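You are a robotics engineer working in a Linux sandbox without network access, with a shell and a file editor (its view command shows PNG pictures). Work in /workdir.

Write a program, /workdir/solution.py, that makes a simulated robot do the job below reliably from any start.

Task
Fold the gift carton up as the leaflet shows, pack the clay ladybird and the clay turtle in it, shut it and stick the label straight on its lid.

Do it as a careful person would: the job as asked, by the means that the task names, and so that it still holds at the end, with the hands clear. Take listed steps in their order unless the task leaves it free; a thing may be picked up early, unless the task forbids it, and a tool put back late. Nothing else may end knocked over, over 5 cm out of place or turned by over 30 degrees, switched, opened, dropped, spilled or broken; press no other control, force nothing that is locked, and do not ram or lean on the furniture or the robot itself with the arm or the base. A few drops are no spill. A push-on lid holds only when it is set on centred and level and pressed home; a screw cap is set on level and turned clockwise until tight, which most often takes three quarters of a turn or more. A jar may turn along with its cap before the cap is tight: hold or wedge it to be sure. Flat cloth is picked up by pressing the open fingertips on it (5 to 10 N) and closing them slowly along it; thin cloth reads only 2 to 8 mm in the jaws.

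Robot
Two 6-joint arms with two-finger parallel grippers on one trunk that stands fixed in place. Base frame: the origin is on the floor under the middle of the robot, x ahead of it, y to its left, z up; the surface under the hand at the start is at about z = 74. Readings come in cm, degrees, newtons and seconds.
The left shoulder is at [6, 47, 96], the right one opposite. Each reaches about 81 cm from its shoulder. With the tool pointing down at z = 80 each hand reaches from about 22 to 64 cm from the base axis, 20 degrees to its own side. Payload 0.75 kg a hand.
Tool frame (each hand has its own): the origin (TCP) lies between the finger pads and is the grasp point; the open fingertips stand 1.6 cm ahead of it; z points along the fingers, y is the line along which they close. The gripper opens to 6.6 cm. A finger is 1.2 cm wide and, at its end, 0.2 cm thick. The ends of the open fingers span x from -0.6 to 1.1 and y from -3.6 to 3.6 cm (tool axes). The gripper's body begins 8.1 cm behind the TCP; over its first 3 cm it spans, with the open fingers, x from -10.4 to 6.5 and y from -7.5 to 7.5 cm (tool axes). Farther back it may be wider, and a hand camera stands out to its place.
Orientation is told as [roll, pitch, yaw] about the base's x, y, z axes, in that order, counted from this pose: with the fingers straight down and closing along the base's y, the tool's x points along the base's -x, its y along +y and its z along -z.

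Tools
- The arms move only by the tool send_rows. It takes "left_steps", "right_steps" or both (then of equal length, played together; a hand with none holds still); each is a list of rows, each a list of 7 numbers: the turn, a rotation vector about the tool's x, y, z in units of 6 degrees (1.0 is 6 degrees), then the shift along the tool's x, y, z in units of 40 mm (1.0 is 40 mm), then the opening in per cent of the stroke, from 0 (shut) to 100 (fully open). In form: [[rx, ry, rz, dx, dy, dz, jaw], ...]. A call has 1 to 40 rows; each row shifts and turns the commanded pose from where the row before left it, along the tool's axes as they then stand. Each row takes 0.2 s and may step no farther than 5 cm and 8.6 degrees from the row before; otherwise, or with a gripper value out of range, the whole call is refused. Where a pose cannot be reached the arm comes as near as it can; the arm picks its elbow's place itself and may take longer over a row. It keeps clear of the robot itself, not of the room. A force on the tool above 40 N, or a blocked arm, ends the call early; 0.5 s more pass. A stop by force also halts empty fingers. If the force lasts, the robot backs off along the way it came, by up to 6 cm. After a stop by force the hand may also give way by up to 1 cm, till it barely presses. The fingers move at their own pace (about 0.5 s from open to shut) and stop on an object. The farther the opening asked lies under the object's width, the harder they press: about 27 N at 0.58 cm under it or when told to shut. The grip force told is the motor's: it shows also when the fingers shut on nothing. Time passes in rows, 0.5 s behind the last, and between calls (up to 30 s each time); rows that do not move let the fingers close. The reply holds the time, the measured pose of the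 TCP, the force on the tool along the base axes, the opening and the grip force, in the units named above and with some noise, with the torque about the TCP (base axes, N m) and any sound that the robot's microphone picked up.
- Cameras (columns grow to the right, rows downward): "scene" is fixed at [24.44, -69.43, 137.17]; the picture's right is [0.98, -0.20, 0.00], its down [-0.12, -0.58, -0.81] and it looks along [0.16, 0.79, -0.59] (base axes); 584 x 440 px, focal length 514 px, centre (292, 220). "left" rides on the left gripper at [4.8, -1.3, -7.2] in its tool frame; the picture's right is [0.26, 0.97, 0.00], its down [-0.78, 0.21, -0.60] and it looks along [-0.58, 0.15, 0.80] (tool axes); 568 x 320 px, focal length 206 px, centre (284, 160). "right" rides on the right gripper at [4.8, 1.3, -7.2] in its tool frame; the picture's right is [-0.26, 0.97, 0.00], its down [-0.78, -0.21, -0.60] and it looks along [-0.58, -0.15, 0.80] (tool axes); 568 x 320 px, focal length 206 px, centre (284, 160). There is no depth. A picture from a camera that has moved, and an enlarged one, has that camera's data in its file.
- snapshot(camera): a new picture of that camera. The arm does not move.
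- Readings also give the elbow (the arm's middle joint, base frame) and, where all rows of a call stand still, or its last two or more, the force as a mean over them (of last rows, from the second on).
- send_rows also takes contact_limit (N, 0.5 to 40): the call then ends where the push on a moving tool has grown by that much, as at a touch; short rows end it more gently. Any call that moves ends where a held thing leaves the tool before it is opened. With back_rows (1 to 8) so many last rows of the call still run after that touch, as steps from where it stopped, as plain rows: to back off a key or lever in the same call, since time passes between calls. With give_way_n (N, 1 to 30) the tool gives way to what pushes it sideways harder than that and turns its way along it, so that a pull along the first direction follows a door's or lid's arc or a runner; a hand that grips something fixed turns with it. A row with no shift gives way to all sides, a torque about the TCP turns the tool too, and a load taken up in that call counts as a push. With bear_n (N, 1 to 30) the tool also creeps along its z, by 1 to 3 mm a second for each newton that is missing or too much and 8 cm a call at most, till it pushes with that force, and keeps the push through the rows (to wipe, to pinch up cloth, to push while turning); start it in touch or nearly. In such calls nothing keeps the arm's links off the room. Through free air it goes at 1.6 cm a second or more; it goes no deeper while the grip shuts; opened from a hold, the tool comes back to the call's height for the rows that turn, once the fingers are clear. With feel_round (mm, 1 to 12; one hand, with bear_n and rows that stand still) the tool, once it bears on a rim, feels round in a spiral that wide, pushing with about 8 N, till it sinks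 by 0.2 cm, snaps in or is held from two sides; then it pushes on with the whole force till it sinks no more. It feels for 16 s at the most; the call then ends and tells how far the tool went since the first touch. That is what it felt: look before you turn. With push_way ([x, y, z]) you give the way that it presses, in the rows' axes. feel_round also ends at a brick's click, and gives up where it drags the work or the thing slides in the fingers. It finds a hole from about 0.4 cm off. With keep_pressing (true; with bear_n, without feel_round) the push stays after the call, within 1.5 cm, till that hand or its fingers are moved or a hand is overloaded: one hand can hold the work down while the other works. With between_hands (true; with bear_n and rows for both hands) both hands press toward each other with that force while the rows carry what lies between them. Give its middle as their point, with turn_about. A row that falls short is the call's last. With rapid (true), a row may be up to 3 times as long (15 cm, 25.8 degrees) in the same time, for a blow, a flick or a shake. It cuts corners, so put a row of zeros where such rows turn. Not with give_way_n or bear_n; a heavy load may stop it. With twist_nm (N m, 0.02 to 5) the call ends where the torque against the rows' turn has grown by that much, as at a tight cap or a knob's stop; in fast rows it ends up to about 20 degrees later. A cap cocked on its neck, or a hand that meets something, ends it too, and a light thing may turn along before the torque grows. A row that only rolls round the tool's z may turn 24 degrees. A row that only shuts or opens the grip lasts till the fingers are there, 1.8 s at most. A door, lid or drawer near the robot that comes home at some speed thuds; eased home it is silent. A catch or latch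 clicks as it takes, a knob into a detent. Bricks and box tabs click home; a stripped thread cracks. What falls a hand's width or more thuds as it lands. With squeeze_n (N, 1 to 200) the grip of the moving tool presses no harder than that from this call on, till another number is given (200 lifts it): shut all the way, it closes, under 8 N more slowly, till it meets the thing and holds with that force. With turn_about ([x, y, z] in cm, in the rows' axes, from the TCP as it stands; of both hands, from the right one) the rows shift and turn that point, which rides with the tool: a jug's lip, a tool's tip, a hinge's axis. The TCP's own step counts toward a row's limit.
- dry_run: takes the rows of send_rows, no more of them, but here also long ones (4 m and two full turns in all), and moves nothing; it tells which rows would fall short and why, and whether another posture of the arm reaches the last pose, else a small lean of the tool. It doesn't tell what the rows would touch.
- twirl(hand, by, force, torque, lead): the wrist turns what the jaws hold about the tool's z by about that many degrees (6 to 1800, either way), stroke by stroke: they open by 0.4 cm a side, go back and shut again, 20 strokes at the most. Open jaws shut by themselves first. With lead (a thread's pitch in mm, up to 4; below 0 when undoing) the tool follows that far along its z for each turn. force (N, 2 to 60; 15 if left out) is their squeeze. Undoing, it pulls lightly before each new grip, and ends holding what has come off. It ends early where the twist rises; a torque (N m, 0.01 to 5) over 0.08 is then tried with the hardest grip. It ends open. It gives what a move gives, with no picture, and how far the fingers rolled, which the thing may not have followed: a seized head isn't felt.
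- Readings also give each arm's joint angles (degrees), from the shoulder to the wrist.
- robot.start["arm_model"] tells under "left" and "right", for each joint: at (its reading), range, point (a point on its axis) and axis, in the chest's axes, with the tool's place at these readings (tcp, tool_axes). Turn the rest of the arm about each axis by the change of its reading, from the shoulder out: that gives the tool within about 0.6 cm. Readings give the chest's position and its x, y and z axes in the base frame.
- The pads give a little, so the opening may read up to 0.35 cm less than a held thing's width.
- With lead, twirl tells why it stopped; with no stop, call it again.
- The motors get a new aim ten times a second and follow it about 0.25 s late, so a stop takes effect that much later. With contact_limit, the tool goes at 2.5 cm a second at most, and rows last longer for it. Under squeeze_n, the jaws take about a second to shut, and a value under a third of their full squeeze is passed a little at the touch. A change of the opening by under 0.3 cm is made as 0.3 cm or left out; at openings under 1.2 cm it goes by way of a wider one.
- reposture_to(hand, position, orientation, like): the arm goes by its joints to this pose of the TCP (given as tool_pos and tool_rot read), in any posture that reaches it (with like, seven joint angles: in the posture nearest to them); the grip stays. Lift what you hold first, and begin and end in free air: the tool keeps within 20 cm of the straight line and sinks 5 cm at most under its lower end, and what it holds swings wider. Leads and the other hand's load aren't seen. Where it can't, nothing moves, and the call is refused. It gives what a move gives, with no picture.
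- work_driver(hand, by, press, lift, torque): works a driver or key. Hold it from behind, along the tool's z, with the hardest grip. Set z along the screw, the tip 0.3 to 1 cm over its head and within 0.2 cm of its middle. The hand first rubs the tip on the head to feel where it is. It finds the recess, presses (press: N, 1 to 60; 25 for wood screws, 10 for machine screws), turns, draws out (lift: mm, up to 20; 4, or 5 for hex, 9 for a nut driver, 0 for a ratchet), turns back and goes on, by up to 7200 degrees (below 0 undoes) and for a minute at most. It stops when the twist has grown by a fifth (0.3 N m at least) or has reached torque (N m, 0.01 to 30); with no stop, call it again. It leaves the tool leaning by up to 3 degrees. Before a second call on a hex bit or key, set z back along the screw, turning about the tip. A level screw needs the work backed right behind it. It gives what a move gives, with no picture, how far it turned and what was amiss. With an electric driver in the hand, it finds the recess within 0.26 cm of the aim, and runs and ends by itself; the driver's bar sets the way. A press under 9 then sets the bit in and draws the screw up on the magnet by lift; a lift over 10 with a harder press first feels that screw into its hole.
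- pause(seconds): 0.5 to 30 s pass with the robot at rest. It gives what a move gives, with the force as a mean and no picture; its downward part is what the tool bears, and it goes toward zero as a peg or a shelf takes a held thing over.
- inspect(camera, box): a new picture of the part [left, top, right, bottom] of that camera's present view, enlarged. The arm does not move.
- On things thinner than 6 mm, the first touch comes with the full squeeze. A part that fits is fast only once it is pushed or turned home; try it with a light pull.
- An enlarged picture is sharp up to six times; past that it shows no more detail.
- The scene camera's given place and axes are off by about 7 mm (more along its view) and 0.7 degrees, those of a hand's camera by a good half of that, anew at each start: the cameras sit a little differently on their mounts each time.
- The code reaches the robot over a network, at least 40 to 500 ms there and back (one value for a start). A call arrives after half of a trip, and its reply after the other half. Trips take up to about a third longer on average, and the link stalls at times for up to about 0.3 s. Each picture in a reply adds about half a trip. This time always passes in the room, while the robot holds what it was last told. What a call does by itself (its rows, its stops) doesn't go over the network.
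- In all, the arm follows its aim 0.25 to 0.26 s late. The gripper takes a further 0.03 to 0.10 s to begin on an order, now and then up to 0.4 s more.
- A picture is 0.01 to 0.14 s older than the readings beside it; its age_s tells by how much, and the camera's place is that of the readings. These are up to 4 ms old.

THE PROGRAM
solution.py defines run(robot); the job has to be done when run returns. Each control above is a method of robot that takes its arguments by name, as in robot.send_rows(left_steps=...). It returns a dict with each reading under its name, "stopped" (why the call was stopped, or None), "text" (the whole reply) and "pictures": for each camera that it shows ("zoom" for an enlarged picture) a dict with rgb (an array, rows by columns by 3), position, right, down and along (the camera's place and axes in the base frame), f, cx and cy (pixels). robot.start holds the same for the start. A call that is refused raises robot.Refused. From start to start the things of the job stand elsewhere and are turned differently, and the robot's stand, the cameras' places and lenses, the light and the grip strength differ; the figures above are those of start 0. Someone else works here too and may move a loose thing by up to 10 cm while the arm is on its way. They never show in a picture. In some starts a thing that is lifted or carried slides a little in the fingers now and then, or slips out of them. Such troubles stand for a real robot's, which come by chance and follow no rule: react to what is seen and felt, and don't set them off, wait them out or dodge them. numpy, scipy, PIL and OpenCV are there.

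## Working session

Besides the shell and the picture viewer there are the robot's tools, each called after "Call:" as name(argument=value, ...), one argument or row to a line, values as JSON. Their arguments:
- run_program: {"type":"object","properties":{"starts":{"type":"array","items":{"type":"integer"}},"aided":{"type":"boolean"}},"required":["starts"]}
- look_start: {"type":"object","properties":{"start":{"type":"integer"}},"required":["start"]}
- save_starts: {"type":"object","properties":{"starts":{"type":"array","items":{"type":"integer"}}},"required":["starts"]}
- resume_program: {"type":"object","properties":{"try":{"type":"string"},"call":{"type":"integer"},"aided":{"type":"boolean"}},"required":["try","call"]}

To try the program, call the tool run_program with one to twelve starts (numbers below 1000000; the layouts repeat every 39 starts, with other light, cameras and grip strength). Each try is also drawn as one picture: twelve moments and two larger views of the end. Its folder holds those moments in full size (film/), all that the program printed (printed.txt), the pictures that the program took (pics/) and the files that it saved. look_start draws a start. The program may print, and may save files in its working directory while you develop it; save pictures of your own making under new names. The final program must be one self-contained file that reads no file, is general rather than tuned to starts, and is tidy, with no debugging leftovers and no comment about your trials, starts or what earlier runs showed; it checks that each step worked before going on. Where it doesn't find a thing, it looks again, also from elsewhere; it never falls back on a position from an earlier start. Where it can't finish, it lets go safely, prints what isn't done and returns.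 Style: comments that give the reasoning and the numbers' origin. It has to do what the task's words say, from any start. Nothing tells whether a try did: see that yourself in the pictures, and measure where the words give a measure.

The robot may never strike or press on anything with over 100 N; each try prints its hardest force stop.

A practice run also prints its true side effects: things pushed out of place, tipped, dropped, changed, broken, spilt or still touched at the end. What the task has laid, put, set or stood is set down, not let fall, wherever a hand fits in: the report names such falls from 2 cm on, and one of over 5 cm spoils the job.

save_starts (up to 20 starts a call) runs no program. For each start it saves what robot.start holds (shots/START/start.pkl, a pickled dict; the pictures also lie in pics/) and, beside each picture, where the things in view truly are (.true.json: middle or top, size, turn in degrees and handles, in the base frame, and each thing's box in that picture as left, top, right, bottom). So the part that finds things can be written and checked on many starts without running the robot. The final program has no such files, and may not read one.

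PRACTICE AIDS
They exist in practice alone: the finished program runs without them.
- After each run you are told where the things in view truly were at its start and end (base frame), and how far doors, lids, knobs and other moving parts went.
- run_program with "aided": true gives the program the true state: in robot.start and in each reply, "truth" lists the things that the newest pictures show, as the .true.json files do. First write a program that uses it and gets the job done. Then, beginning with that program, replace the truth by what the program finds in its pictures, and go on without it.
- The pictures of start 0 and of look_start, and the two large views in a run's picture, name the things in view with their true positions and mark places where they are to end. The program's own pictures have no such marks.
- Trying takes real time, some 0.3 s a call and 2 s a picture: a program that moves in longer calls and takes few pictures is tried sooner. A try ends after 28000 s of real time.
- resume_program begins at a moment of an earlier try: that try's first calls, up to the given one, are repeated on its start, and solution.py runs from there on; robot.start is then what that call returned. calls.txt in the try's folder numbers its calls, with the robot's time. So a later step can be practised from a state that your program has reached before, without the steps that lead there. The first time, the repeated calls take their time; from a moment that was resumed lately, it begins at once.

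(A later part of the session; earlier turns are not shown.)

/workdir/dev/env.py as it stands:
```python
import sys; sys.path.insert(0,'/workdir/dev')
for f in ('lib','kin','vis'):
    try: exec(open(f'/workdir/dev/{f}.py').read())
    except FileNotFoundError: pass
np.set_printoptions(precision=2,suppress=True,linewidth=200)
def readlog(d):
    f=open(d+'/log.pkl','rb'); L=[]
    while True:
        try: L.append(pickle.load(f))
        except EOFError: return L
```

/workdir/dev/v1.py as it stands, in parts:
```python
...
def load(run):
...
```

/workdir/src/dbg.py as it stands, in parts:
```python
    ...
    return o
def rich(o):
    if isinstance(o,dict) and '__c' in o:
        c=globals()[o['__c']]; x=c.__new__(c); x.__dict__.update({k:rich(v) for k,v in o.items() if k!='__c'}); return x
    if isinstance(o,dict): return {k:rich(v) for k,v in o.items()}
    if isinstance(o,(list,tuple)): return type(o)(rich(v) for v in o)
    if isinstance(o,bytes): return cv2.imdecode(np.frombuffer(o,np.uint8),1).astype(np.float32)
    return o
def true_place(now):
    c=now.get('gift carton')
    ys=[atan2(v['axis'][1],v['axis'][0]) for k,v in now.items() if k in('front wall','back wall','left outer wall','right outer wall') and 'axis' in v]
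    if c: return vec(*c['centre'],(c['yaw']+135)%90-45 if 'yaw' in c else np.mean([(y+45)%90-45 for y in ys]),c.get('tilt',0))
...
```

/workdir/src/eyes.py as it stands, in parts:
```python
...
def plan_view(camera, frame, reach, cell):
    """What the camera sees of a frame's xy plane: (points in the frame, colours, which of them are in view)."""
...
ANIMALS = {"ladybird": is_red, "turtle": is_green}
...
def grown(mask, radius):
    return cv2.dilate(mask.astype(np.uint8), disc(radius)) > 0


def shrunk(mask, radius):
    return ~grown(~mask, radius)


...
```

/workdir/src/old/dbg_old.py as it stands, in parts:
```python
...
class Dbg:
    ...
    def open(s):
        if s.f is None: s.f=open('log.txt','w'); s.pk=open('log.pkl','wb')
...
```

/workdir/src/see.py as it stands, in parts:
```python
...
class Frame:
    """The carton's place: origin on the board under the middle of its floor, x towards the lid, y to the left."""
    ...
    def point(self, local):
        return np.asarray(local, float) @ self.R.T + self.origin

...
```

```bash
cd /workdir/src; cat lid.py
```

```text
# ---------------------------------------------------------------------------------------------
# Step 6: the lid's tuck flap and wings
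# ---------------------------------------------------------------------------------------------

def anchor_grip(carton, hand, gap=0.0, out=0.0, push=0.0):
    """On a double wall, leaning far towards the robot to leave the lid to the other hand."""
    back = vec(-sin(44), 0, cos(44))
    return carton.frame.pose(vec(0.6, 7.97 * SIDE[hand], 4.1) + out * back, tool(back, (-1, 0, 0)), gap, -push * UP)


def anchor(bench, hand):
    grip = partial(anchor_grip, bench.survey(["lid"]), hand)
    bench.hands.swing({hand: grip(STROKE, 6).shifted(vec(0, 7 * SIDE[hand], 2))})
    bench.glance(hand)
    bench.take_hold(hand, grip, 0.5)
    bench.hands.move({hand: grip(push=12)})


def weigh_anchor(bench, hand):
    grip = partial(anchor_grip, bench.carton, hand)
    bench.hands.move({hand: [grip(), grip(2.5), grip(2.5, 5), grip(2.5, 6).shifted(vec(0, 9 * SIDE[hand], 2))]})


def bend_tuck(bench):
    """Only half way: the flap's spring against the front wall is all that will keep the lid shut."""
    hands, carton = bench.hands, bench.carton

    def held(angle, gap=0.0, out=0.0):
        bent = carton.folded({"tuck": angle})
        up = bent.place("tuck")[0][:, 0]
        back = cos(10) * vec(0, 1, 0) + sin(10) * up
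        return carton.frame.pose(bent.spot("tuck", 24.3, 4.8) + out * back, tool(back, up), gap)

    hands.swing({"left": held(0, 6, 9)})
    hands.move({"left": held(0, 6)})
    require(hands.jaws("left", 0) > ONE_CARD, "the jaws missed the tuck flap")
    hands.move({"left": [held(angle) for angle in (20, 40, 60, 80, 95, 106)]}, speed=5)
    hands.move({"left": [held(90), held(70), held(52), held(52, 3), held(52, 3, 10)]}, speed=6)
    bench.fold({"tuck": 52})


def bend_wing(bench, hand):
    """The lid's hinge is no stiffer than the wing's crease: so first in a grip, then swept and pinched like an ear."""
    hands, carton = bench.hands, bench.carton
    s, wing = SIDE[hand], hand + " wing"

    def held(angle, gap=0.0, out=0.0):
        # Flat while the hand passes the forearm's line, steeper where it comes over the other hand.
        R = aim(-s * (90 - angle), np.interp(angle, (55, 92), (68, 52)))
        return carton.frame.pose(carton.folded({wing: angle}).spot(wing, 16.2, s * 10.4) - out * R[:, 2], R, gap)

    def at(angle, gap=0.0, off=-0.2, out=0.0):
        point = carton.folded({wing: angle}).spot(wing, 15.8, s * 10.5, off) + vec(0, s * out, 0)
        return finger(carton.frame, point, aim(-90 * s, 60), gap, (-1, 0, 0))

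    def pinch(gap, y):
        return finger(carton.frame, carton.spot("lid", 15.8, s * y, -0.15), aim(-90 * s, 60), gap, (1, 0, 0))

    hands.swing({hand: held(0, 5, 6)}, cocked=[hand])
    if carton.angles[wing] < 25:
        hands.move({hand: held(0, 5)})
        require(hands.jaws(hand, 0) > ONE_CARD, f"the jaws missed the {wing}")
        hands.move({hand: [held(angle) for angle in (20, 40, 60, 75, 92)]}, speed=5)
        hands.move({hand: [held(70), held(48), held(48, 2.5), held(48, 2.5, 4.5)]})
        bench.fold({wing: 48})
    hands.move({hand: [at(20, out=4), at(20), at(55, 0.5, 0), at(75, 3), at(90, 5.5), at(110, 5.5), at(130, 5)]}, speed=5)
    hands.move({hand: [pinch(2.8, 4.6), pinch(0.9, 4.2)]}, speed=3)
    if crease_flat(bench, hand):
        bench.fold({wing: 100})
    hands.move({hand: [at(130, 5), at(100, 5.5, -0.4), at(95, 5.5, -0.4, 8)]}, speed=6)


def bend_flaps(bench, hand):
    other, wing = OTHER[hand], hand + " wing"
    anchor(bench, other)
    if hand == "left" and bench.carton.angles["tuck"] < 25:
        bend_tuck(bench)
    for _ in range(2):
        if bench.carton.angles[wing] < 90:
            bend_wing(bench, hand)
    if hand == "right":
        # The last chance to move the box by a wall, to where the lid is shut and the label goes on.
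        there = Carton(label_place(bench), bench.carton.angles)
        bench.hands.move({"right": bench.hands.goal("right").shifted(vec(0, -4, 6))})
        bench.hands.move({"left": [anchor_grip(bench.carton, "left"), anchor_grip(there, "left")]}, speed=4)
        bench.carton = there
    weigh_anchor(bench, other)
    angles = bench.survey(["lid", "tuck"]).angles
    require(angles["tuck"] >= 25 and angles[wing] >= 90, "a flap of the lid is not bent")


# ---------------------------------------------------------------------------------------------
# Step 7: shutting the lid
# ---------------------------------------------------------------------------------------------

def shut_lid(bench):
    """The open jaws straddle the fold between lid and tuck flap and take it down. Its two sides' pushes add up to
    one straight down, so the box needs no holding. From 106 degrees on, the flap gets in behind the front wall."""
    hands, carton = bench.hands, bench.survey(["lid", "tuck"])
    frame = carton.frame

    def on_tuck(lid, tuck, off=0.0, gap=4.0):
        point = carton.folded({"lid": lid, "tuck": tuck}).spot("tuck", 23.5, 0, -0.15 - off)
        return finger(frame, point, rot_y(25) @ aim(-90, 35), gap, (-1, 0, 0))

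    def straddle(lid, tuck, down_tuck, down_lid):
        bent = carton.folded({"lid": lid, "tuck": tuck})
        front, rear = bent.spot("tuck", 20.3 + down_tuck, 0, -0.15), bent.spot("lid", 20.3 - down_lid, 0, -0.15)
        span = rear - front
        R = rot_y(-atan2(span[2], span[0])) @ aim(-90, np.interp(lid, (0, 60), (35, 18)))
        return frame.pose((front + rear) / 2, R, np.linalg.norm(span))

    def on_lid(lid, push=0.0, off=0.0):
        point = carton.folded({"lid": lid, "tuck": 180 - lid}).spot("lid", 15.5, 0, -0.2 - off)
        return finger(frame, point, rot_y(np.interp(lid, (72, 90), (-12, 0))) @ aim(-90, 15), STROKE, (1, 0, 0), -push * UP)

    hands.swing({"left": on_tuck(0, 52, 4).shifted(vec(0, 12, 0))})
    hands.settle({"left": on_tuck(0, 52, 4)})
    bench.glance("right")
    hands.move({"left": [on_tuck(0, 52), on_tuck(5, 70), on_tuck(15, 82, gap=5.2), straddle(25, 94, 3.2, 4.8)]}, speed=3)
    boost = np.zeros(3)  # what the soft arm gives under the creases' push
    for lid, tuck, *grip in ((34, 97, 3.2, 5.2), (43, 103, 3.2, 5.5), (48, 114, 3.2, 5.7), (52, 118, 3.2, 5.8),
                             (62, 118, 3.1, 5.8), (71, 114, 2.9, 5.5), (77, 106, 2.2, 5.5)):
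        boost = np.clip(0.3 * boost - 0.7 * hands.lag("left"), -1, 1)
        hands.move({"left": straddle(lid, tuck, *grip).shifted(boost)}, speed=3, hold=1)
        if lid < 50:
            frame = Sight([hands.look("right")]).placed(Carton(frame, carton.angles).folded({"lid": lid, "tuck": tuck}), 0.3).frame
    hands.move({"left": on_lid(78, 4)}, speed=4)
    hands.move({"left": [on_lid(90, 4), on_lid(90, 16)]}, speed=3, hold=3)
    hands.move({"left": [on_lid(90), on_lid(90, off=8)]}, speed=4)
    bench.fold({"lid": 91, "tuck": 89})
    require(bench.survey(["lid"]).angles["lid"] > 84, "the lid did not stay shut")
    bench.fold({"lid": 91.5})


# ---------------------------------------------------------------------------------------------
# Step 8: the label
# ---------------------------------------------------------------------------------------------

FEEDER_TOP = 7.5
LID_TOP = 6.0
LABEL_ON_LID = vec(0, -2.0, LID_TOP)  # as the leaflet's view from above has it: upright, 2 cm right of the middle
PINCH_BEHIND = 2.4  # the label is pinched this far behind its middle, where it overhangs the feeder


def label_place(bench):
    """Far enough out, and turned to the right arm, for the hand that brings the label to clear the stand."""
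    return Frame(39, np.clip(bench.place.y, 5, 12.5), 10)


def label_tool(pitch):
    """Jaws above and below a label that slopes down so much; the hand comes from 55 degrees to the right."""
    return rot_y(pitch) @ tool((-cos(55), -sin(55), 0), (-sin(55), cos(55), 0))


def seek_label(bench):
    """The label's place on its feeder, from close above."""
    top = Frame(42, -25, 0, lift=FEEDER_TOP)

    def found_in(camera):
        found = find_label(camera, top, (22, 32))
        return None if found is None else Frame(*top.point((*found[:2], 0))[:2], found[2], lift=FEEDER_TOP)

    for x, y in ((43, -27), (43, -40), (43, -15), (52, -30), (33, -30)):
        clue = found_in(bench.view_of("right", vec(x, y, BOARD + FEEDER_TOP), 28))
        label = clue and found_in(bench.view_of("right", clue.origin, 19))
        if label:
            return label
    raise Failed("the label was not found on its feeder")


def peel_label(bench):
    hands, label = bench.hands, seek_label(bench)

    def pinch(pitch, x=-PINCH_BEHIND, z=0.0, gap=0.0):
        return label.pose((x, 0, z), label_tool(pitch), gap)

    hands.swing({"right": pinch(30, -6, 6, 3)}, cocked=["right"])
    hands.settle({"right": pinch(24, -5, 0.3, 3)})
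    hands.move({"right": [pinch(20, z=0.2, gap=3), pinch(20, gap=1)]}, speed=3)
    hands.jaws("right", 0)
    # Up in an arc round the far end, which peels the glue instead of shearing it.
    arm = LABEL[0, 0] + PINCH_BEHIND
    hands.move({"right": [pinch(max(angle, 20), LABEL[0, 0] - arm * cos(angle), arm * sin(angle)) for angle in (10, 25, 40)]
                + [pinch(35, -1, 7)]}, speed=2.5)


def stick_label(bench):
    hands = bench.hands
    frame = bench.survey().frame
    if np.any(abs(frame.numbers - label_place(bench).numbers)[:3] > (2.5, 4, 9)):
        frame = drag(bench, LID_TOP, label_place(bench)).frame

    def view():
        return frame.pose((3, 0, 19), aim(-100, 15), STROKE)

    def dab(x, y=0.0, up=0.0, push=0.0):
        return frame.pose(LABEL_ON_LID + (x, y, up), aim(-100, 30), 0, -push * UP)

    peel_label(bench)
    hands.swing({"left": view()})
    bench.glance("left")
    slip = np.zeros(3)  # the label's (x, y, yaw) in the jaws, from where it was pinched

    def bring(pitch, x, up, gap=0.0, out=0.0):
        pinched = rot_z(-slip[2]) @ vec(-PINCH_BEHIND - slip[0], -slip[1], 0) + vec(PINCH_BEHIND - out, 0, 0)
        R = rot_y(pitch) @ rot_z(-slip[2]) @ label_tool(0)
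        return finger(frame, LABEL_ON_LID + (x, 0, up) + rot_y(pitch) @ pinched, R, gap, -UP)

    hands.settle({"right": [bring(30, -1.7, 7).shifted(vec(0, -10, 0)), bring(28, -1.7, 4.3)]})
    # The free label droops by 5 degrees.
    plane = Frame(frame.x, frame.y, frame.yaw, 28 + 5)
    plane.origin = hands.pose("right").p + plane.R @ vec(PINCH_BEHIND, 0, 0)
    seen = find_label(hands.look("left"), plane, (8, 8))
    require(seen is not None, "the label is not in the jaws")
    slip[:] = np.where(abs(seen) > (0.3, 0.3, 1.5), seen, 0)
    # Far end first; the left fingertip holds that while the lower finger slides off the glue.
    hands.move({"right": [bring(28, -1.7, 4.3), bring(26, -1.7, 2.5), bring(26, -2.1, 1.2)]}, speed=2)
    hands.move({"left": [dab(2.7, up=2.5), dab(2.7, up=0.2), dab(2.7, push=5)]}, speed=5)
    hands.move({"right": [bring(26, -2.1, 1.2, 1.2), bring(26, -2.1, 1.2, 1.2, 2.5)]}, speed=2)
    hands.move({"right": bring(30, -2.1, 4, 3, 3).shifted(vec(0, -5, 0))})
    for x, y in ((2.5, 0), (0, 0), (-2.5, 0), (-2.9, 1.6), (-2.9, -1.6), (0, -1.6), (0, 1.6), (2.9, 1.6), (2.9, -1.6)):
        hands.move({"left": [hands.goal("left").shifted(1.2 * UP), dab(x, y, 1.2), dab(x, y, 0.1), dab(x, y, push=9)]}, speed=4, hold=3)
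    hands.move({"left": [hands.goal("left").shifted(2 * UP), view()]}, hold=2)
    bench.done.add("label")


def check_label(bench):
    bench.back_off()
    carton = bench.survey(["lid"])
    frame = carton.frame
    bench.hands.swing({"left": frame.pose((1, 0, 19), aim(-100, 15), STROKE)})
    lid = Frame(frame.x, frame.y, frame.yaw, -2.5)
    lid.origin = frame.point(LABEL_ON_LID)
    seen = find_label(bench.hands.look("left"), lid, (10, 10))
    if carton.angles["lid"] < 84 or seen is None or np.any(abs(seen) > (1, 2, 5)):
        raise Failed("the label is not straight on a shut lid")


# ---------------------------------------------------------------------------------------------
# The job
# ---------------------------------------------------------------------------------------------

def take_stock(bench):
    frame = calibrate(bench.hands)
    bench.carton = Carton(frame)
    # 35.5 cm out, the hands fit between carton and stand; within these y both arms reach across it.
    bench.place = Frame(35.5, np.interp(frame.y, (-1.5, 11.5, 15.5), (0, 13, 14.5)), 0)
    bench.survey()
    for name in ANIMALS:
        seek_animal(bench, name)


STEPS = [
    ("find the things", take_stock),
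    ("move the ladybird out of the way", clear_the_way, "ladybird"),
    ("move the turtle out of the way", clear_the_way, "turtle"),
    ("fold up the front and back wall", fold_walls),
    ("fold in the left ears", fold_ears, "left"),
    ("fold in the right ears", fold_ears, "right"),
    ("fold the right side wall", fold_side, "right"),
    ("fold the left side wall", fold_side, "left"),
    ("pack the ladybird", pack, "ladybird"),
    ("pack the turtle", pack, "turtle"),
    ("bend the tuck flap and the left wing", bend_flaps, "left"),
    ("bend the right wing", bend_flaps, "right"),
    ("shut the lid", shut_lid),
    ("stick the label on", stick_label),
    ("see that the label is straight", check_label)]


def run(robot):
    bench = Bench(robot)
    for index, (_, step, *arguments) in enumerate(STEPS):
        try:
            bench.attempt(step, *arguments)
        except Failed as failure:
            bench.back_off()
            print(f"Stopped: {failure}. Not done: {', '.join(text for text, *_ in STEPS[index:])}.")
            return
    print("Done.")
```

```bash
cd /workdir/src; cat see.py; cat ed.py d.sh; cat ../dev/ev.sh ../dev/seg.sh
```

```text
# ---------------------------------------------------------------------------------------------
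# Pictures
# ---------------------------------------------------------------------------------------------

class Camera:
    """A picture with the place of the camera that took it."""

    def __init__(self, picture):
        self.rgb = np.asarray(picture["rgb"], np.float32)
        self.p = vec(*picture["position"])
        u, _, v = np.linalg.svd(np.stack([picture["right"], picture["down"], picture["along"]], 1))
        self.R = u @ v
        self.f = float(picture["f"])
        self.centre = vec(picture["cx"], picture["cy"]) - 0.5
        self.joints = None
        self.hidden = np.zeros(self.rgb.shape[:2], np.uint8)

    def project(self, points, place=None):
        p, R = place or (self.p, self.R)
        local = (points - p) @ R
        return self.centre + self.f * local[..., :2] / np.maximum(local[..., 2:], 1e-3)

    def rays(self, pixels):
        pixels = np.asarray(pixels, float)
        return np.concatenate([(pixels - self.centre) / self.f, np.ones(pixels.shape[:-1] + (1,))], -1) @ self.R.T

    def on_level(self, pixels, z):
        rays = self.rays(pixels)
        return self.p + rays * (z - self.p[2]) / rays[..., 2:]

    def colours(self, pixels):
        """Colours at a two-dimensional array of pixels; black outside the picture."""
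        pixels = np.clip(pixels, -10, 5000).astype(np.float32)
        return cv2.remap(self.rgb, pixels[..., 0], pixels[..., 1], cv2.INTER_LINEAR)

    def mask(self, solids):
        """The pixels that show any of these convex solids, each given by its corners."""
        mask = np.zeros(self.rgb.shape[:2], np.uint8)
        corners = np.clip(np.round(16 * self.project(np.concatenate(solids))), -1e5, 1e5).astype(np.int32)
        for part in np.split(corners, np.cumsum([len(solid) for solid in solids[:-1]])):
            cv2.fillConvexPoly(mask, cv2.convexHull(part), 1, shift=4)
        return mask


def finger_hulls(pose):
    """The fingers as wedges, a little too large: they grow from 1 by 0.2 cm to 5.5 by 2.2 cm over 6.5 cm."""
    corners = [(x, y, 0.15) for x in (-0.7, 0.7) for y in (-0.15, 0.4)]
    corners += [(x, y, -6.5) for x in (-3.3, 3.0) for y in (0, 3.2)]
    return [((corners + vec(0, pose.gap / 2, 0)) * vec(1, s, 1)) @ pose.R.T + pose.p for s in (1, -1)]


def is_pink(colours):
    r, g, b = np.moveaxis(colours, -1, 0)
    return (r > 1.17 * g) & (r < 2.1 * g) & (b > 0.88 * g) & (r > 1.05 * b) & (r > 40)


def is_blue(colours):
    r, g, b = np.moveaxis(colours, -1, 0)
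    return (b > 1.15 * r) & (g > 1.03 * r) & (b > 35)


# ---------------------------------------------------------------------------------------------
# The flat blank, which is also the target that the arms are calibrated on
# ---------------------------------------------------------------------------------------------

BOARD = 74.6
CARD = 0.3
CARD_COLOUR = vec(1.40, 1, 1.03)  # red and blue against green, in a camera without a cast
HALF_OUTLINE = [
    (-9.65, 0), (-9.96, 0.75), (-10.7, 1.08), (-10.7, 8.1), (-10.5, 8.15), (-10.4, 10.05), (-8.95, 12.48),
    (-5.6, 12.48), (-5.17, 12.05), (-5.0, 12.05), (-5.0, 14.35), (-4.58, 14.4), (-4.25, 20.62), (-1.05, 20.62),
    (-0.8, 20.95), (0.8, 20.95), (1.05, 20.62), (4.25, 20.62), (4.58, 14.4), (5.0, 14.35), (5.0, 12.05),
    (5.17, 12.05), (5.6, 12.48), (8.95, 12.48), (10.45, 10.05), (10.6, 8.2), (10.85, 8.1), (10.95, 7.3),
    (11.2, 8.2), (11.55, 9.0), (12.05, 9.7), (12.85, 10.55), (14.15, 11.6), (15.0, 12.22), (17.9, 12.22),
    (19.65, 7.35), (20.3, 7.35), (20.4, 6.8), (23.5, 6.8), (24.2, 6.65), (24.93, 6.15), (25.43, 5.4), (25.6, 4.7)]
OUTLINE = np.array(HALF_OUTLINE + [(x, -y) for x, y in HALF_OUTLINE[:0:-1]])


class Frame:
    """The carton's place: origin on the board under the middle of its floor, x towards the lid, y to the left."""

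    def __init__(self, x, y, yaw, tilt=0.0, lift=0.0):
        """In a hand, the carton may be lifted, and tilted about its back crease so that its front rises."""
        self.x, self.y, self.yaw, self.tilt, self.lift = x, y, yaw, tilt, lift
        self.R = rot_z(yaw) @ rot_y(tilt)
        self.origin = vec(x, y, BOARD + lift) + (rot_z(yaw) - self.R) @ vec(4.9, 0, CARD / 2)

    @property
    def numbers(self):
        return vec(self.x, self.y, self.yaw, self.tilt, self.lift)

    def point(self, local):
        return np.asarray(local, float) @ self.R.T + self.origin

    def local(self, point):
        return (point - self.origin) @ self.R

    def pose(self, local, R, gap=0.0, push=(0, 0, 0)):
        return Pose(self.point(local), self.R @ R, gap, self.R @ push)


def outline_marks():
    """Points every 3.5 mm along the straight parts of the blank's upper edge, with their outward normals."""
    points, normals = [], []
    for a, b in zip(OUTLINE, np.roll(OUTLINE, -1, 0)):
        length = np.linalg.norm(b - a)
        if length > 0.75:
            along = (b - a) / length
            for s in np.linspace(0.3, length - 0.3, int(length / 0.35)):
                points.append([*(a + s * along), CARD])
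                normals.append([-along[1], along[0], 0])
    return np.array(points), np.array(normals)


MARKS, MARK_NORMALS = outline_marks()


def find_blank(cameras):
    """Matches the blank's shape, pink with blue around it, on a plan view made from the pictures."""
    cell = 0.5
    xs, ys = np.arange(-5, 85, cell), np.arange(-60, 60, cell)
    grid = np.stack([*np.meshgrid(xs, ys), np.full((len(ys), len(xs)), BOARD + CARD)], -1)
    seen = [camera.colours(camera.project(grid)) for camera in cameras]
    plan = np.clip(sum(1.0 * is_pink(colours) - 1.0 * is_blue(colours) for colours in seen), -1, 1)
    best = 0.0, None
    for yaw in range(-20, 21, 2):
        shape = np.zeros((121, 121), np.uint8)
        cv2.fillPoly(shape, [np.round(OUTLINE @ rot_z(yaw)[:2, :2].T / cell + 60).astype(np.int32)], 1)
        template = 2.0 * shape - cv2.dilate(shape, np.ones((13, 13), np.uint8))
        scores = cv2.matchTemplate(plan.astype(np.float32), template.astype(np.float32), cv2.TM_CCORR)
        row, column = np.unravel_index(scores.argmax(), scores.shape)
        score = scores.max() / np.abs(template).sum()
        if score > best[0]:
            best = score, Frame(xs[column + 60], ys[row + 60], yaw)
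    return best[1] if best[0] > 0.25 else None


def blank_edges(camera, place, frame, reach):
    """Seeks the step from pink to blue within so many pixels of each mark: (which marks, where, normals)."""
    points, normals = frame.point(MARKS), MARK_NORMALS @ frame.R.T
    pixels = camera.project(points, place)
    across = (camera.project(points + 0.05 * np.cross(normals, UP), place) - pixels)[:, ::-1] * vec(1, -1)
    across /= np.linalg.norm(across, axis=1, keepdims=True) + 1e-9
    across *= np.sign((across * (camera.project(points + 0.05 * normals, place) - pixels)).sum(1))[:, None]
    steps = np.arange(-reach - 5, reach + 5.1, 0.5)
    colours = camera.colours(pixels[:, None] + steps[None, :, None] * across[:, None])
    fall = -ndimage.gaussian_filter1d(colours[..., 0] - 0.5 * colours[..., 2], 1.5, axis=1, order=1)
    pink, blue = is_pink(colours), is_blue(colours)
    fits = np.roll(pink, 5, 1) & np.roll(pink, 8, 1) & ~np.roll(pink, -8, 1)
    fits &= np.roll(blue, -6, 1) | np.roll(blue, -10, 1)
    fits[:, :10] = fits[:, -10:] = False
    scores = np.where(fits, fall, 0) * np.exp(-0.5 * (steps / reach) ** 2)
    found = np.flatnonzero(scores.max(1) > 1.5)
    peak = scores.argmax(1)[found]
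    before, at, after = (fall[found, peak + k] for k in (-1, 0, 1))
    offset = steps[peak] + 0.5 * np.clip(0.5 * (before - after) / (before - 2 * at + after - 1e-9), -1, 1)
    return found, pixels[found] + offset[:, None] * across[found], across[found]


def edge_misses(camera, place, frame, edges):
    found, pixels, across = edges
    return ((camera.project(frame.point(MARKS[found]), place) - pixels) * across).sum(1)


def locate_camera(camera, frame):
    """The camera's place as the blank's outline shows it, and the edges; None where the outline does not fit."""
    starts = [(camera.p, camera.R)]
    seeming = find_blank([camera])
    if seeming is not None:
        starts.append((frame.point(seeming.local(camera.p)), frame.R @ seeming.R.T @ camera.R))
    best = 60, None
    for p, R in starts:
        def place(x):
            return p + x[:3], rot_vec(x[3:]) @ R

        x = np.zeros(6)
        for reach in (30, 20, 12, 6, 3, 3):
            edges = blank_edges(camera, place(x), frame, reach)
            stiffness = vec(1, 1, 1, 0.4, 0.4, 0.4) * reach / 10
            x = least_squares(lambda x: np.r_[edge_misses(camera, place(x), frame, edges), x * stiffness], x,
                              loss="cauchy", f_scale=reach / 6, max_nfev=20).x
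        close = abs(edge_misses(camera, place(x), frame, edges)) < 0.8
        if close.sum() > best[0] and close.mean() > 0.7:
            best = close.sum(), (place(x), edges)
    return best[1]


# The corners of the open fingertips that stand highest in a hand camera's picture, in the tool frame.
FINGER_CORNERS = np.array([[0.78, -3.38, 1.6], [0.78, 3.38, 1.6]])


def finger_corners(cameras, arm):
    """The fingers are what stays dark in all of a hand's pictures; returns the pixels of their corners."""
    bright = np.percentile([camera.rgb[..., 0] for camera in cameras], 85, axis=0).astype(np.float32)
    corners = []
    for guess, inward in zip(cameras[0].project(FINGER_CORNERS, arm.mount), (1, -1)):
        left, top = np.round(guess).astype(int) - 40
        patch = cv2.resize(bright[top:top + 80, left:left + 80], None, fx=4, fy=4, interpolation=cv2.INTER_CUBIC)
        dark = patch < 0.5 * (np.percentile(patch, 2) + np.percentile(patch, 70))
        labels, count = ndimage.label(dark)
        rows, columns = np.nonzero(labels == 1 + np.argmax(ndimage.sum(dark, labels, range(1, count + 1))))
        k = np.argmin(rows - 0.4 * inward * columns)
        corners.append(vec(left, top) + (vec(columns[k], rows[k]) - 1.5) / 4)
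    return np.array(corners)


# The spread to be expected of Arm.errors, from the robot's description.
ERROR_SPREAD = np.repeat([1.5, 2.5, 0.4, 0.4, 0.2, 0.4], 3)


def fit_arms(hands, frame, views, corners=None):
    """Fits both arms' errors and the blank's place to all (hand, camera, edges) at once; returns the place."""
    def misses(x):
        errors = dict(zip(HANDS, x[3:].reshape(2, 18)))
        # Neighbouring marks share their errors, so each counts for much less than its 0.3 pixel of noise.
        parts = [edge_misses(camera, hands.arms[hand].camera_at(camera.joints, errors[hand]), Frame(*x[:3]), edges)
                 for hand, camera, edges in views]
        parts = [0.5 * np.sign(part) * np.sqrt(np.log1p(part ** 2) + 0.05 * part ** 2) for part in parts]
        for hand, e in errors.items():
            parts.append(e / ERROR_SPREAD)
            if corners:
                p, R = hands.arms[hand].mount
                camera = next(view[1] for view in views if view[0] == hand)
                miss = camera.project(FINGER_CORNERS, (p + e[6:9], rot_vec(e[9:12]) @ R)) - corners[hand]
                parts.append(2.0 * miss.ravel())
        return np.concatenate(parts)

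    x = least_squares(misses, np.r_[frame.x, frame.y, frame.yaw, *(hands.arms[hand].errors for hand in HANDS)],
                      max_nfev=25).x
    for hand, errors in zip(HANDS, x[3:].reshape(2, 18)):
        hands.arms[hand].errors = errors
    return Frame(*x[:3])


# Views of the blank for the left hand (mirrored for the right): fingertips' place, heading against the arm's
# own, lean and roll. They differ in every joint, so that each joint's zero shows.
SURVEY = [((0, 6, 13), 0, 15, 0), ((8, 13, 12), 0, 35, -80), ((7, 3, 11), -25, 30, -130),
          ((2, 17, 10), -50, 30, -20), ((1, 4, 11), 35, 35, 60), ((6, 14, 14), 0, 0, -60)]


def calibrate(hands):
    """Finds the blank, and from pictures of it how far the arms and cameras are from what they read."""
    hands.pin_commands()
    frame = find_blank([Camera(picture) for picture in hands.robot.start["pictures"].values()])
    if frame is None:
        hands.swing({hand: Pose(vec(30, 14 * SIDE[hand], 102), aim(0, -15), STROKE) for hand in HANDS})
        frame = find_blank([hands.look(name) for name in ("left", "right", "scene")])
    if frame is None:
        raise Failed("the flat carton was not found")
    views, pictures = [], {hand: [] for hand in HANDS}
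    for index in range(len(SURVEY)):
        poses = {}
        for hand in HANDS:
            # The right hand takes the views in the opposite order: one hand is out while the other is in.
            (x, y, z), heading, lean, roll = SURVEY[index if hand == "left" else -1 - index]
            p = frame.point((x, y * SIDE[hand], z))
            poses[hand] = Pose(p, aim(hands.arms[hand].heading_to(p) + heading * SIDE[hand], lean, roll * SIDE[hand]),
                               STROKE)
            while not hands.arms[hand].reaches(poses[hand]) and abs(poses[hand].p[1]) < 40:
                poses[hand] = poses[hand].shifted(vec(0, SIDE[hand], 0))
        hands.swing(poses)
        for hand in HANDS:
            camera = hands.look(hand)
            pictures[hand].append(camera)
            located = locate_camera(camera, frame)
            if located:
                views.append((hand, camera, located[1]))
        if index in (0, 2) and views:
            frame = fit_arms(hands, frame, views)
    if any(sum(view[0] == hand for view in views) < 3 for hand in HANDS):
        raise Failed("the hands' cameras did not see the flat carton well enough")
    frame = fit_arms(hands, frame, views, {hand: finger_corners(pictures[hand], hands.arms[hand]) for hand in HANDS})
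    for hand in HANDS:
        card = np.concatenate([camera.colours((pixels - 4 * across)[None])[0]
                               for name, camera, (_, pixels, across) in views if name == hand])
        card = card[card[:, 1] > 10]
        hands.arms[hand].balance = (CARD_COLOUR / np.median(card / card[:, 1:2], axis=0)).astype(np.float32)
    return frame

def sub(f,*pairs):
    f='/workdir/src/'+f; s=open(f).read()
    for a,b in zip(pairs[::2],pairs[1::2]):
        if isinstance(a,tuple):
            assert s.count(a[0])==1,(f,a[0],s.count(a[0])); i=s.index(a[0]); j=s.index(a[1],i) if a[1] else len(s); s=s[:i]+b+s[j:]
        else:
            assert s.count(a)==1,(f,a,s.count(a)); s=s.replace(a,b)
    open(f,'w').write(s)
python3 dry.py "$@" 2>&1 | grep -v "^[a-z_]*:[0-9]* \([lr].[a-z0-9]*/stand -\?0[^;]*;* *\)*$"
#!/bin/bash
# ev.sh run : troubles of all starts of a run
cd /workdir; date +%T; for R in runs/${1}*; do echo "$R $(grep '== ' $R/log.txt | tail -2 | tr '\n' ' ')"; grep -E "##|!!" $R/log.txt | grep -v "heard: click$" | cut -c1-${W:-150} | head -${2:-12}; done
#!/bin/bash
# seg.sh run_start from to : log lines between call numbers
awk -v a=$2 -v b=$3 '$1>=a && $1<=b' /workdir/runs/$1/log.txt | sed 's/-0\.0\([] |]\)/0\1/g; s/\([[ |]\)0\.0\([] |]\)/\10\2/g; s/\([[ |-]\)0\.\([0-9]\)/\1.\2/g' | grep -vE "^[0-9]+ survey\+[0-9]+ [^=C]*$" | cut -c1-${W:-200}
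```

```bash
cd /workdir; cat src/dry.py; cat dev/marg.py; python3 dev/marg.py '063*'
```

```text
# offline run of the whole job with perfect arms: reach + clearance. usage: dry.py starts...
import sys; sys.path.insert(0,'/workdir/src')
import env,geo,traceback
from geo import *
LAY=pickle.load(open('/workdir/dev/lay.pkl','rb')); ST={}; QS={}; OUT={}
def hull(V): return ConvexHull(V).equations
PARTS={}
def hparts(h,gap):
    k=(h,round(gap*2))
    if k not in PARTS: PARTS[k]={n:(cloud(V-TIP,.8),hull(V-TIP)) for n,V in parts(h,k[1]/2).items()}
    return PARTS[k]
FORE=cloud(box((-2.5,2.5),(-3,3),(0,30)),1.5),hull(box((-2.5,2.5),(-3,3),(0,30)))
def dist(e,P): return (P@e[:,:3].T+e[:,3]).max(1).min()
def chk(qs,gaps,free):
    B=ST['B']; out={}; W={}
    for h in HANDS:
        a=B.hands.arms[h]; q=qs[h]; p=a.pose_at(q,gaps[h]); W[h]={n:(c@p.R.T+p.p,e,p.R,p.p) for n,(c,e) in hparts(h,gaps[h]).items()}
        up=rot_z(q[0])@rot_y(q[1]); fo=up@rot_y(q[2]); el=a.shoulder+up@UPPER_ARM; W[h]['fore']=(FORE[0]@fo.T+el,FORE[1],fo,el)
    R=dict(ST['room'])
    for n,F in B.animals.items():
        if n not in B.done and n!=ST.get('held'): V=F.point(box((-2.7,2.7),(-2,2),(0,1.8))); R[n]=(cloud(V,1.5),hull(V))
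    K=B.carton
    if K is not ST.get('K'): ST['K']=K; ST['pc']=np.concatenate([K.frame.point(PC[n][::2]@K.place(n)[0].T+K.place(n)[1]) for n in PANELS])
    for h in ST['moving']:
        for n,(c,e,Rm,p) in W[h].items():
            if n[:2] not in('f+','f-') or free: out[h[0]+'.'+n+'/board']=c[:,2].min()-BOARD
            for m,(mc,me) in R.items():
                d=dist(me,c)
                if d<8: out[h[0]+'.'+n+'/'+m]=min(d,dist(e,(mc-p)@Rm))-(2.3 if m=='stand' else 0)
            if free: out[h[0]+'.'+n+'/carton']=dist(e,(ST['pc']-p)@Rm)
    for n,(c,e,Rm,p) in W['left'].items():
        for m,(c2,e2,R2,p2) in W['right'].items():
            if np.linalg.norm(c.mean(0)-c2.mean(0))<26: out['l.%s/r.%s'%(n,m)]=min(dist(e,(c2-p)@Rm),dist(e2,(c-p2)@R2))-.5
    return out
def play(H,ways,hold=0,**o):
    st=traceback.extract_stack(); free=st[-2].name=='turn_joints'
    w=next((f for f in st[::-1] if f.filename not in('core.py',__file__) and f.name not in('take_hold',)),st[0]); tag='%s:%d'%(w.name,w.lineno)
    if w.name in('survey','view_of','back_off'): w=next(f for f in st[::-1] if f.filename not in('core.py','bench.py',__file__)); tag+='<%s:%d'%(w.name,w.lineno)
    n=max(map(len,ways.values())); ST['moving']=list(ways); ST['t']+=.2*(n+hold)+.8; last=None
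    def rec(k,v): d=OUT.setdefault(tag,{}).setdefault(k,{}); d[ST['s']]=min(v,d.get(ST['s'],99))
    for i in range(n):
        for h,way in ways.items():
            a=H.arms[h]; q,g,push=way[min(i,len(way)-1)]
            if abs(q-a.joints).max()>40: rec(h[0]+' JUMP',-abs(q-a.joints).max())
            a.joints,a.gap,a.push=q,g,push
            if not free: QS.setdefault((w.name,h[0]),[]).append(q)
            for k,m in (('q1',70-q[1]),('q2lo',q[2]-25),('q2hi',174-q[2]),('q3',165-abs(q[3])),('q4lo',q[4]+102),('q4hi',123-q[4]),('q4=0',abs(q[4])-8),('q5',182-abs(q[5]))):
                if m<0: rec(h[0]+' '+k,m)
        qs={h:H.arms[h].joints for h in HANDS}; Q=np.r_[qs['left'],qs['right']]
        if i==n-1 or last is None or abs(Q-last).max()>5:
            last=Q
            for k,v in chk(qs,{h:H.arms[h].gap for h in HANDS},free).items():
                if v<.7: rec(k,v)
def reposture(H,h,q): pass
def jaws(H,h,g,**k): H.arms[h].gap=g; ST['t']+=1.5; return 3.7 if k.get('squeeze')==5 else .9
Hands.play=play; Hands.reposture=reposture; Hands.jaws=jaws; Arm.learn=lambda *a:None; Hands.pose=Hands.goal
Sight.placed=lambda S,k,*a:k; env.get_under_ear=lambda B:B.hands.move({"right":env.at_ear_edge(B.carton,0)})
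for m in ('look','call'): setattr(Hands,m,lambda *a,**k:None)
Sight.__init__=lambda *a:None; Bench.match=lambda B,*a,**k:B.carton; Bench.glance=lambda *a:None
_sv=Bench.survey
def survey(B,*a,**k): B.sight=None,None; return _sv(B,*a,**k)
Bench.survey=survey
env.require=lambda *a:None
def find_animal(c,name):
    t=LAY[ST['s']]['clay '+name]
    return ST['B'].animals.get(name) or Frame(*t['centre'][:2],t.get('yaw',0)),True
env.find_animal=find_animal
_pu=env.pick_up
def pick_up(B,name): ST['held']=name; return _pu(B,name)
env.pick_up=pick_up
env.find_label=lambda c,plane,reach:(np.r_[plane.local(vec(ST['C'][0]+10.5,ST['C'][1]-32,82.1))[:2],0] if reach[0]>20 else np.zeros(3))
env.calibrate=lambda H:Frame(*ST['C'],0)
_pr=env.press_rim
def press_rim(B,h): _pr(B,h); B.hands.clicks+=1
env.press_rim=press_rim
class Robot:
    class Refused(Exception): pass
for s in map(int,sys.argv[1:]):
    r=Robot(); r.start=pickle.load(open('/workdir/shots/%d/start.pkl'%s,'rb')); B=Bench(r); C=LAY[s]['gift carton']['centre'][:2]
    rm=room(C); rm['leaflet']=box((C[0]+31,C[0]+40),(C[1]-16,C[1]+16),(74,95))
    ST.update(B=B,s=s,C=C,t=0,room={m:(cloud(V,1.5),hull(V)) for m,V in rm.items()})
    QS.clear()
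    for _,step,*a in env.STEPS:
        ST['held']=None; step(B,*a)
        if step.__name__=='fold_side':
            K=B.carton; B.fold({a[0]+' outer':48,a[0]+' rim':37,a[0]+' inner':70}); env.force_side(B,*a); B.carton=K; B.back_off(); B.hands.swing({h:B.lookout(h) for h in HANDS})
    for k,Q in QS.items():
        if re.search(os.environ.get('Q','^$'),k[0]): print(s,*k,' '.join('%d..%d'%v for v in zip(np.min(Q,0)[1:],np.max(Q,0)[1:])))
for tag,d in OUT.items():
  if re.search(os.environ.get('T','.'),tag):
    print(tag,'; '.join('%s %.1f@%d'%(k,min(v.values()),min(v,key=v.get))+('x%d'%len(v) if len(v)>1 else '') for k,v in d.items())[:300])
print('t',ST['t'])
# marg.py glob : margins of critical steps from logs (true angles are carried forward)
import sys,glob,re,numpy as np
for R in sorted(glob.glob('/workdir/runs/'+sys.argv[1])):
    A={}; out=[]; tk=[]; ge=0
    for l in open(R+'/log.txt'):
        A.update({k:int(v) for k,v in re.findall(r' ([a-z]+)=(-?\d+)\b',l) if k!='t'})
        w=l.split()[1]
        if w=='get_under_ear+9': ge+=1
        if 'STEP fold_side right' in l: out.append('w%d/%d'%(A.get('fw',0),A.get('bw',0)))
        if w.startswith('latch_side+7'): h=l.split()[2][0]; out.append('%s%d(%d/%d)'%(h,A.get(h+'wt',0),A['fw'],A['bw']) if h=='r' else 'l%d'%A.get('lwt',0))
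        if 'STEP pack ladybird' in l: out.append('rims %d/%d'%(A['rwt'],A['lwt']))
        if w.startswith('shut_lid') and 40<A.get('lid',0)<66:
            a,t=np.radians([A['lid'],A['lid']+A['tf']]); tk.append('%d/%d:%.1f,%.1f'%(A['lid'],A['tf'],4.9-9.5*np.sin(a)-5.3*np.sin(t)+4.6,.1+9.5*np.cos(a)+5.3*np.cos(t)))
    F=re.findall(r'F[lr]=(\d+)',open(R+'/log.txt').read())
    print(R.split('/')[-1].replace('start',''),'ear x%d'%ge,*out,'|',*tk[-3:],'| F',max(F+['0']))
063_1 ear x2 w82/79 r75(82/88) l80 rims 94/95 | 44/116:1.1,2.0 54/116:0.9,0.5 62/116:0.9,-0.7 | F 33
063_11 ear x4 w82/79 r77(82/82) l81 rims 94/95 | | F 34
063_13 ear x2 w83/77 r78(83/87) l80 rims 93/93 | 45/115:1.0,1.8 50/115:0.9,1.1 59/115:0.8,-0.3 | F 32
063_17 ear x2 w83/78 r78(83/90) l81 rims 94/95 | 46/116:1.0,1.7 55/116:0.9,0.3 64/116:1.0,-1.0 | F 0
063_20 ear x2 w82/78 r76(82/90) l80 rims 90/89 | 45/115:1.0,1.8 55/115:0.8,0.3 63/115:0.9,-0.9 | F 0
063_27 ear x2 w82/78 r74(82/89) l80 rims 90/94 | 46/114:0.9,1.7 56/116:0.9,0.2 64/116:1.0,-1.0 | F 31
063_3 ear x2 w81/79 r76(81/85) l81 rims 87/95 | 48/114:0.8,1.4 57/114:0.7,0.0 65/116:1.0,-1.2 | F 0
063_30 ear x3 w82/79 r75(82/80) l81 rims 89/95 | 44/114:0.9,2.0 49/116:1.0,1.2 58/116:0.9,-0.1 | F 33
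063_31 ear x2 w82/79 r75(82/84) l81 rims 90/90 | 48/108:0.3,1.6 53/110:0.4,0.7 62/110:0.4,-0.7 | F 31
063_4 ear x2 w82/78 r74(82/90) l81 rims 92/95 | 47/108:0.3,1.8 50/114:0.8,1.1 60/114:0.7,-0.4 | F 33
```

```bash
cd /workdir; for R in runs/062* runs/063*; do echo "$R $(grep -E 'click|== STEP fold_side|== STEP pack lady' $R/log.txt | sed -E 's/ t=.*//; s/== STEP //; s/!! //; s/heard: //' | tr '\n' ';' | cut -c1-200)"; done; cat src/env.py; cat dev/refit.py
```

```text
runs/062_start0 148 fold_side right;179 click;184 fold_side left;203 click;214 pack ladybird;
runs/062_start18 127 fold_side right;156 click;161 fold_side left;188 click;193 pack ladybird;
runs/062_start22 139 fold_side right;171 click;176 fold_side left;197 click;206 pack ladybird;
runs/062_start27 160 fold_side right;197 fold_side left;210 click;
runs/062_start29 127 fold_side right;155 click;160 fold_side left;179 click;191 pack ladybird;
runs/062_start3 131 fold_side right;159 click;164 fold_side left;232 ## Upset fold_side+19 the left side's tab did not click home;232 ## Failed attempt+8 the left side's tab did not click home;
runs/062_start4 
runs/062_start9 151 fold_side right;182 click;187 fold_side left;208 click;219 pack ladybird;
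runs/063_start1 128 fold_side right;160 click;165 fold_side left;186 click;196 pack ladybird;
runs/063_start11 145 fold_side right;176 click;181 fold_side left;202 click;213 pack ladybird;
runs/063_start13 140 fold_side right;173 click;178 fold_side left;199 click;208 pack ladybird;
runs/063_start17 126 fold_side right;157 click;162 fold_side left;186 click;195 pack ladybird;
runs/063_start20 127 fold_side right;160 click;165 fold_side left;186 click;195 pack ladybird;
runs/063_start27 155 fold_side right;188 click;193 fold_side left;217 click;227 pack ladybird;
runs/063_start3 132 fold_side right;162 click;167 fold_side left;188 click;197 pack ladybird;
runs/063_start30 128 fold_side right;160 click;165 fold_side left;188 click;199 pack ladybird;
runs/063_start31 127 fold_side right;158 click;163 fold_side left;184 click;193 pack ladybird;
runs/063_start4 140 fold_side right;173 click;178 fold_side left;199 click;208 pack ladybird;
import sys,os
for f in ['core.py','see.py']+(open('/workdir/src/parts.txt').read().split() if os.path.exists('/workdir/src/parts.txt') else [])+['dbg.py']: exec(compile(open('/workdir/src/'+f).read(),f,'exec'))
np.set_printoptions(precision=2,suppress=True,linewidth=200)
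# refit.py glob : re-run Sight.carton on saved fits; prints error stats (gauge removed per run)
import sys,glob; sys.path.insert(0,'/workdir/src')
import env
from env import *
rows=[]
for R in sorted(glob.glob('/workdir/runs/'+sys.argv[1])):
    E=[]
    for f in sorted(glob.glob(R+'/my/fit_*.pkl')):
        d=rich(pickle.load(open(f,'rb'))); c=true_place(d['truth']); S=Sight(d['cameras']); K=S.carton(d['guess'],d['loose'])
        e=K.frame.numbers[:3]-c[[0,1,3]] if c is not None else np.full(3,np.nan)
        a=max([abs(K.angles[n]-d['truth'][NAMES[n]]['now']) for n in d['loose'] if NAMES[n] in d['truth'] and 'inner' not in n]+[0])
        E.append([*e,S.misfit(K),a]); rows.append(f[14:].replace('/my/fit','').replace('.pkl',''))
    E=np.array(E); E[:,:3]-=np.nanmedian(E[:4,:3],0); A=E if len(E)==len(rows) else np.r_[A,E]
print('n',len(A),'rms',np.sqrt(np.nanmean(A**2,0)).round(3),'mean',np.nanmean(A,0).round(2))
for k,n in enumerate(('x','y','yaw','mis','ang')):
    print(n,*['%s %.2f'%(rows[i],A[i,k]) for i in np.argsort(-np.nan_to_num(abs(A[:,k])))[:4]],sep=' | ')
```

```bash
cd /workdir; cat > dev/ani.py <<'E'
# ani.py glob : all shell candidates in saved animal views, with ring share and distance from truth
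import sys,glob,pickle; sys.path.insert(0,'/workdir/src')
import env; from env import *
src=open('/workdir/src/dbg.py').read(); exec(src[src.index('def rich'):src.index('def true_place')])
rows=[]
for f in sorted(glob.glob('/workdir/runs/'+sys.argv[1]+'/my/animal_*.pkl')):
    d=rich(pickle.load(open(f,'rb'))); c,name=d['camera'],d['name']; t=d['truth'].get('clay '+name)
    cell,table=.15,Frame(41,5,0,lift=.7)
    points,(r,g,b),seen=plan_view(c,table,(23,58),cell)
    paint=shrunk(grown(ANIMALS[name](r,g,b)&seen,3),3); labels,count=ndimage.label(grown(shrunk(paint,4),4))
    for i in range(count):
        sh=labels==i+1; a=cell**2*sh.sum()
        if not 4<a<28: continue
        ring=seen&grown(sh,13)&~grown(sh,7); p=table.point(points[sh].mean(0))
        e=np.linalg.norm(p[:2]-t['centre'][:2]) if t else 99
        rows.append((e<2,name,f.split('runs/')[1],a,(b>.85*g)[ring].mean(),paint[ring].mean(),np.median((r/(g+1))[sh]),np.median((b/(g+1))[sh]),c.joints is None))
for n in ANIMALS:
    T=np.array([r[3:8] for r in rows if r[0] and r[1]==n]); print(n,len(T),'min',T.min(0).round(2),'max',T.max(0).round(2))
for r in rows:
    if not r[0]: print(r[1:3],np.round(r[3:8],2),r[8])
E
python3 dev/ani.py '0[56][2367]*' | head -40
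```

```text
ladybird 141 min [9.45 0.86 0.   2.82 0.88] max [15.14  1.    0.    4.6   0.99]
turtle 128 min [14.    0.94  0.    0.54  0.31] max [24.05  1.    0.    0.84  0.45]
('turtle', '053_start3/my/animal_030.pkl') [6.03 0.57 0.03 0.92 0.79] True
('turtle', '053_start3/my/animal_032.pkl') [12.22  0.    0.07  0.88  0.74] False
('turtle', '053_start3/my/animal_032.pkl') [18.81  0.    0.06  0.87  0.78] False
('turtle', '056_start25/my/animal_034.pkl') [8.46 1.   0.   0.61 0.42] True
('ladybird', '056_start27/my/animal_026.pkl') [11.66  1.    0.    2.98  1.02] True
('turtle', '056_start27/my/animal_029.pkl') [17.08  1.    0.    0.69  0.4 ] True
('turtle', '056_start3/my/animal_036.pkl') [8.24 0.   0.11 0.87 0.78] False
('turtle', '056_start3/my/animal_036.pkl') [7.81 0.   0.12 0.88 0.74] False
('turtle', '057_start25/my/animal_034.pkl') [8.44 1.   0.   0.62 0.41] True
('turtle', '057_start25/my/animal_218.pkl') [6.03 0.   0.35 0.85 0.79] False
('ladybird', '057_start27/my/animal_026.pkl') [11.66  1.    0.    2.98  1.02] True
('turtle', '057_start27/my/animal_029.pkl') [16.94  1.    0.    0.69  0.4 ] True
('turtle', '057_start3/my/animal_032.pkl') [4.64 0.62 0.1  0.9  0.79] True
('turtle', '057_start3/my/animal_034.pkl') [5.67 0.   0.16 0.87 0.74] False
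('turtle', '057_start3/my/animal_034.pkl') [23.56  0.    0.12  0.87  0.79] False
('turtle', '057_start3/my/animal_036.pkl') [6.32 0.   0.1  0.87 0.77] False
('turtle', '057_start3/my/animal_036.pkl') [8.37 0.   0.09 0.88 0.78] False
('turtle', '062_start0/my/animal_032.pkl') [22.66  0.19  0.    0.89  0.75] True
('ladybird', '062_start27/my/animal_026.pkl') [11.66  1.    0.    2.98  1.02] True
('turtle', '062_start27/my/animal_029.pkl') [16.94  1.    0.    0.69  0.4 ] True
('turtle', '062_start29/my/animal_032.pkl') [12.69  0.    0.22  0.83  0.79] False
('turtle', '062_start29/my/animal_034.pkl') [7.4  0.   0.23 0.84 0.79] False
('turtle', '062_start29/my/animal_034.pkl') [14.15  0.    0.19  0.83  0.79] False
('turtle', '062_start29/my/animal_213.pkl') [18.34  0.    0.08  0.84  0.78] False
('turtle', '062_start3/my/animal_032.pkl') [6.08 0.58 0.03 0.92 0.79] True
('turtle', '062_start3/my/animal_036.pkl') [16.7   0.    0.06  0.88  0.77] False
('ladybird', '062_start9/my/animal_233.pkl') [12.76  1.    0.    3.3   0.97] True
('turtle', '063_start11/my/animal_031.pkl') [9.14 0.   0.16 0.91 0.79] False
('turtle', '063_start11/my/animal_031.pkl') [6.86 0.   0.1  0.91 0.79] False
('turtle', '063_start11/my/animal_234.pkl') [20.92  0.    0.05  0.91  0.79] False
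('turtle', '063_start11/my/animal_236.pkl') [18.68  0.12  0.09  0.9   0.8 ] False
('ladybird', '063_start13/my/animal_026.pkl') [12.96  1.    0.    3.11  0.97] True
('turtle', '063_start13/my/animal_029.pkl') [21.87  1.    0.    0.79  0.42] True
('ladybird', '063_start27/my/animal_026.pkl') [11.66  1.    0.    2.98  1.02] True
('turtle', '063_start27/my/animal_029.pkl') [17.08  1.    0.    0.69  0.4 ] True
('turtle', '063_start3/my/animal_032.pkl') [6.44 0.6  0.03 0.91 0.79] True
('turtle', '063_start3/my/animal_034.pkl') [15.8   0.    0.06  0.87  0.75] False
('turtle', '063_start3/my/animal_034.pkl') [20.07  0.    0.15  0.86  0.79] False
```

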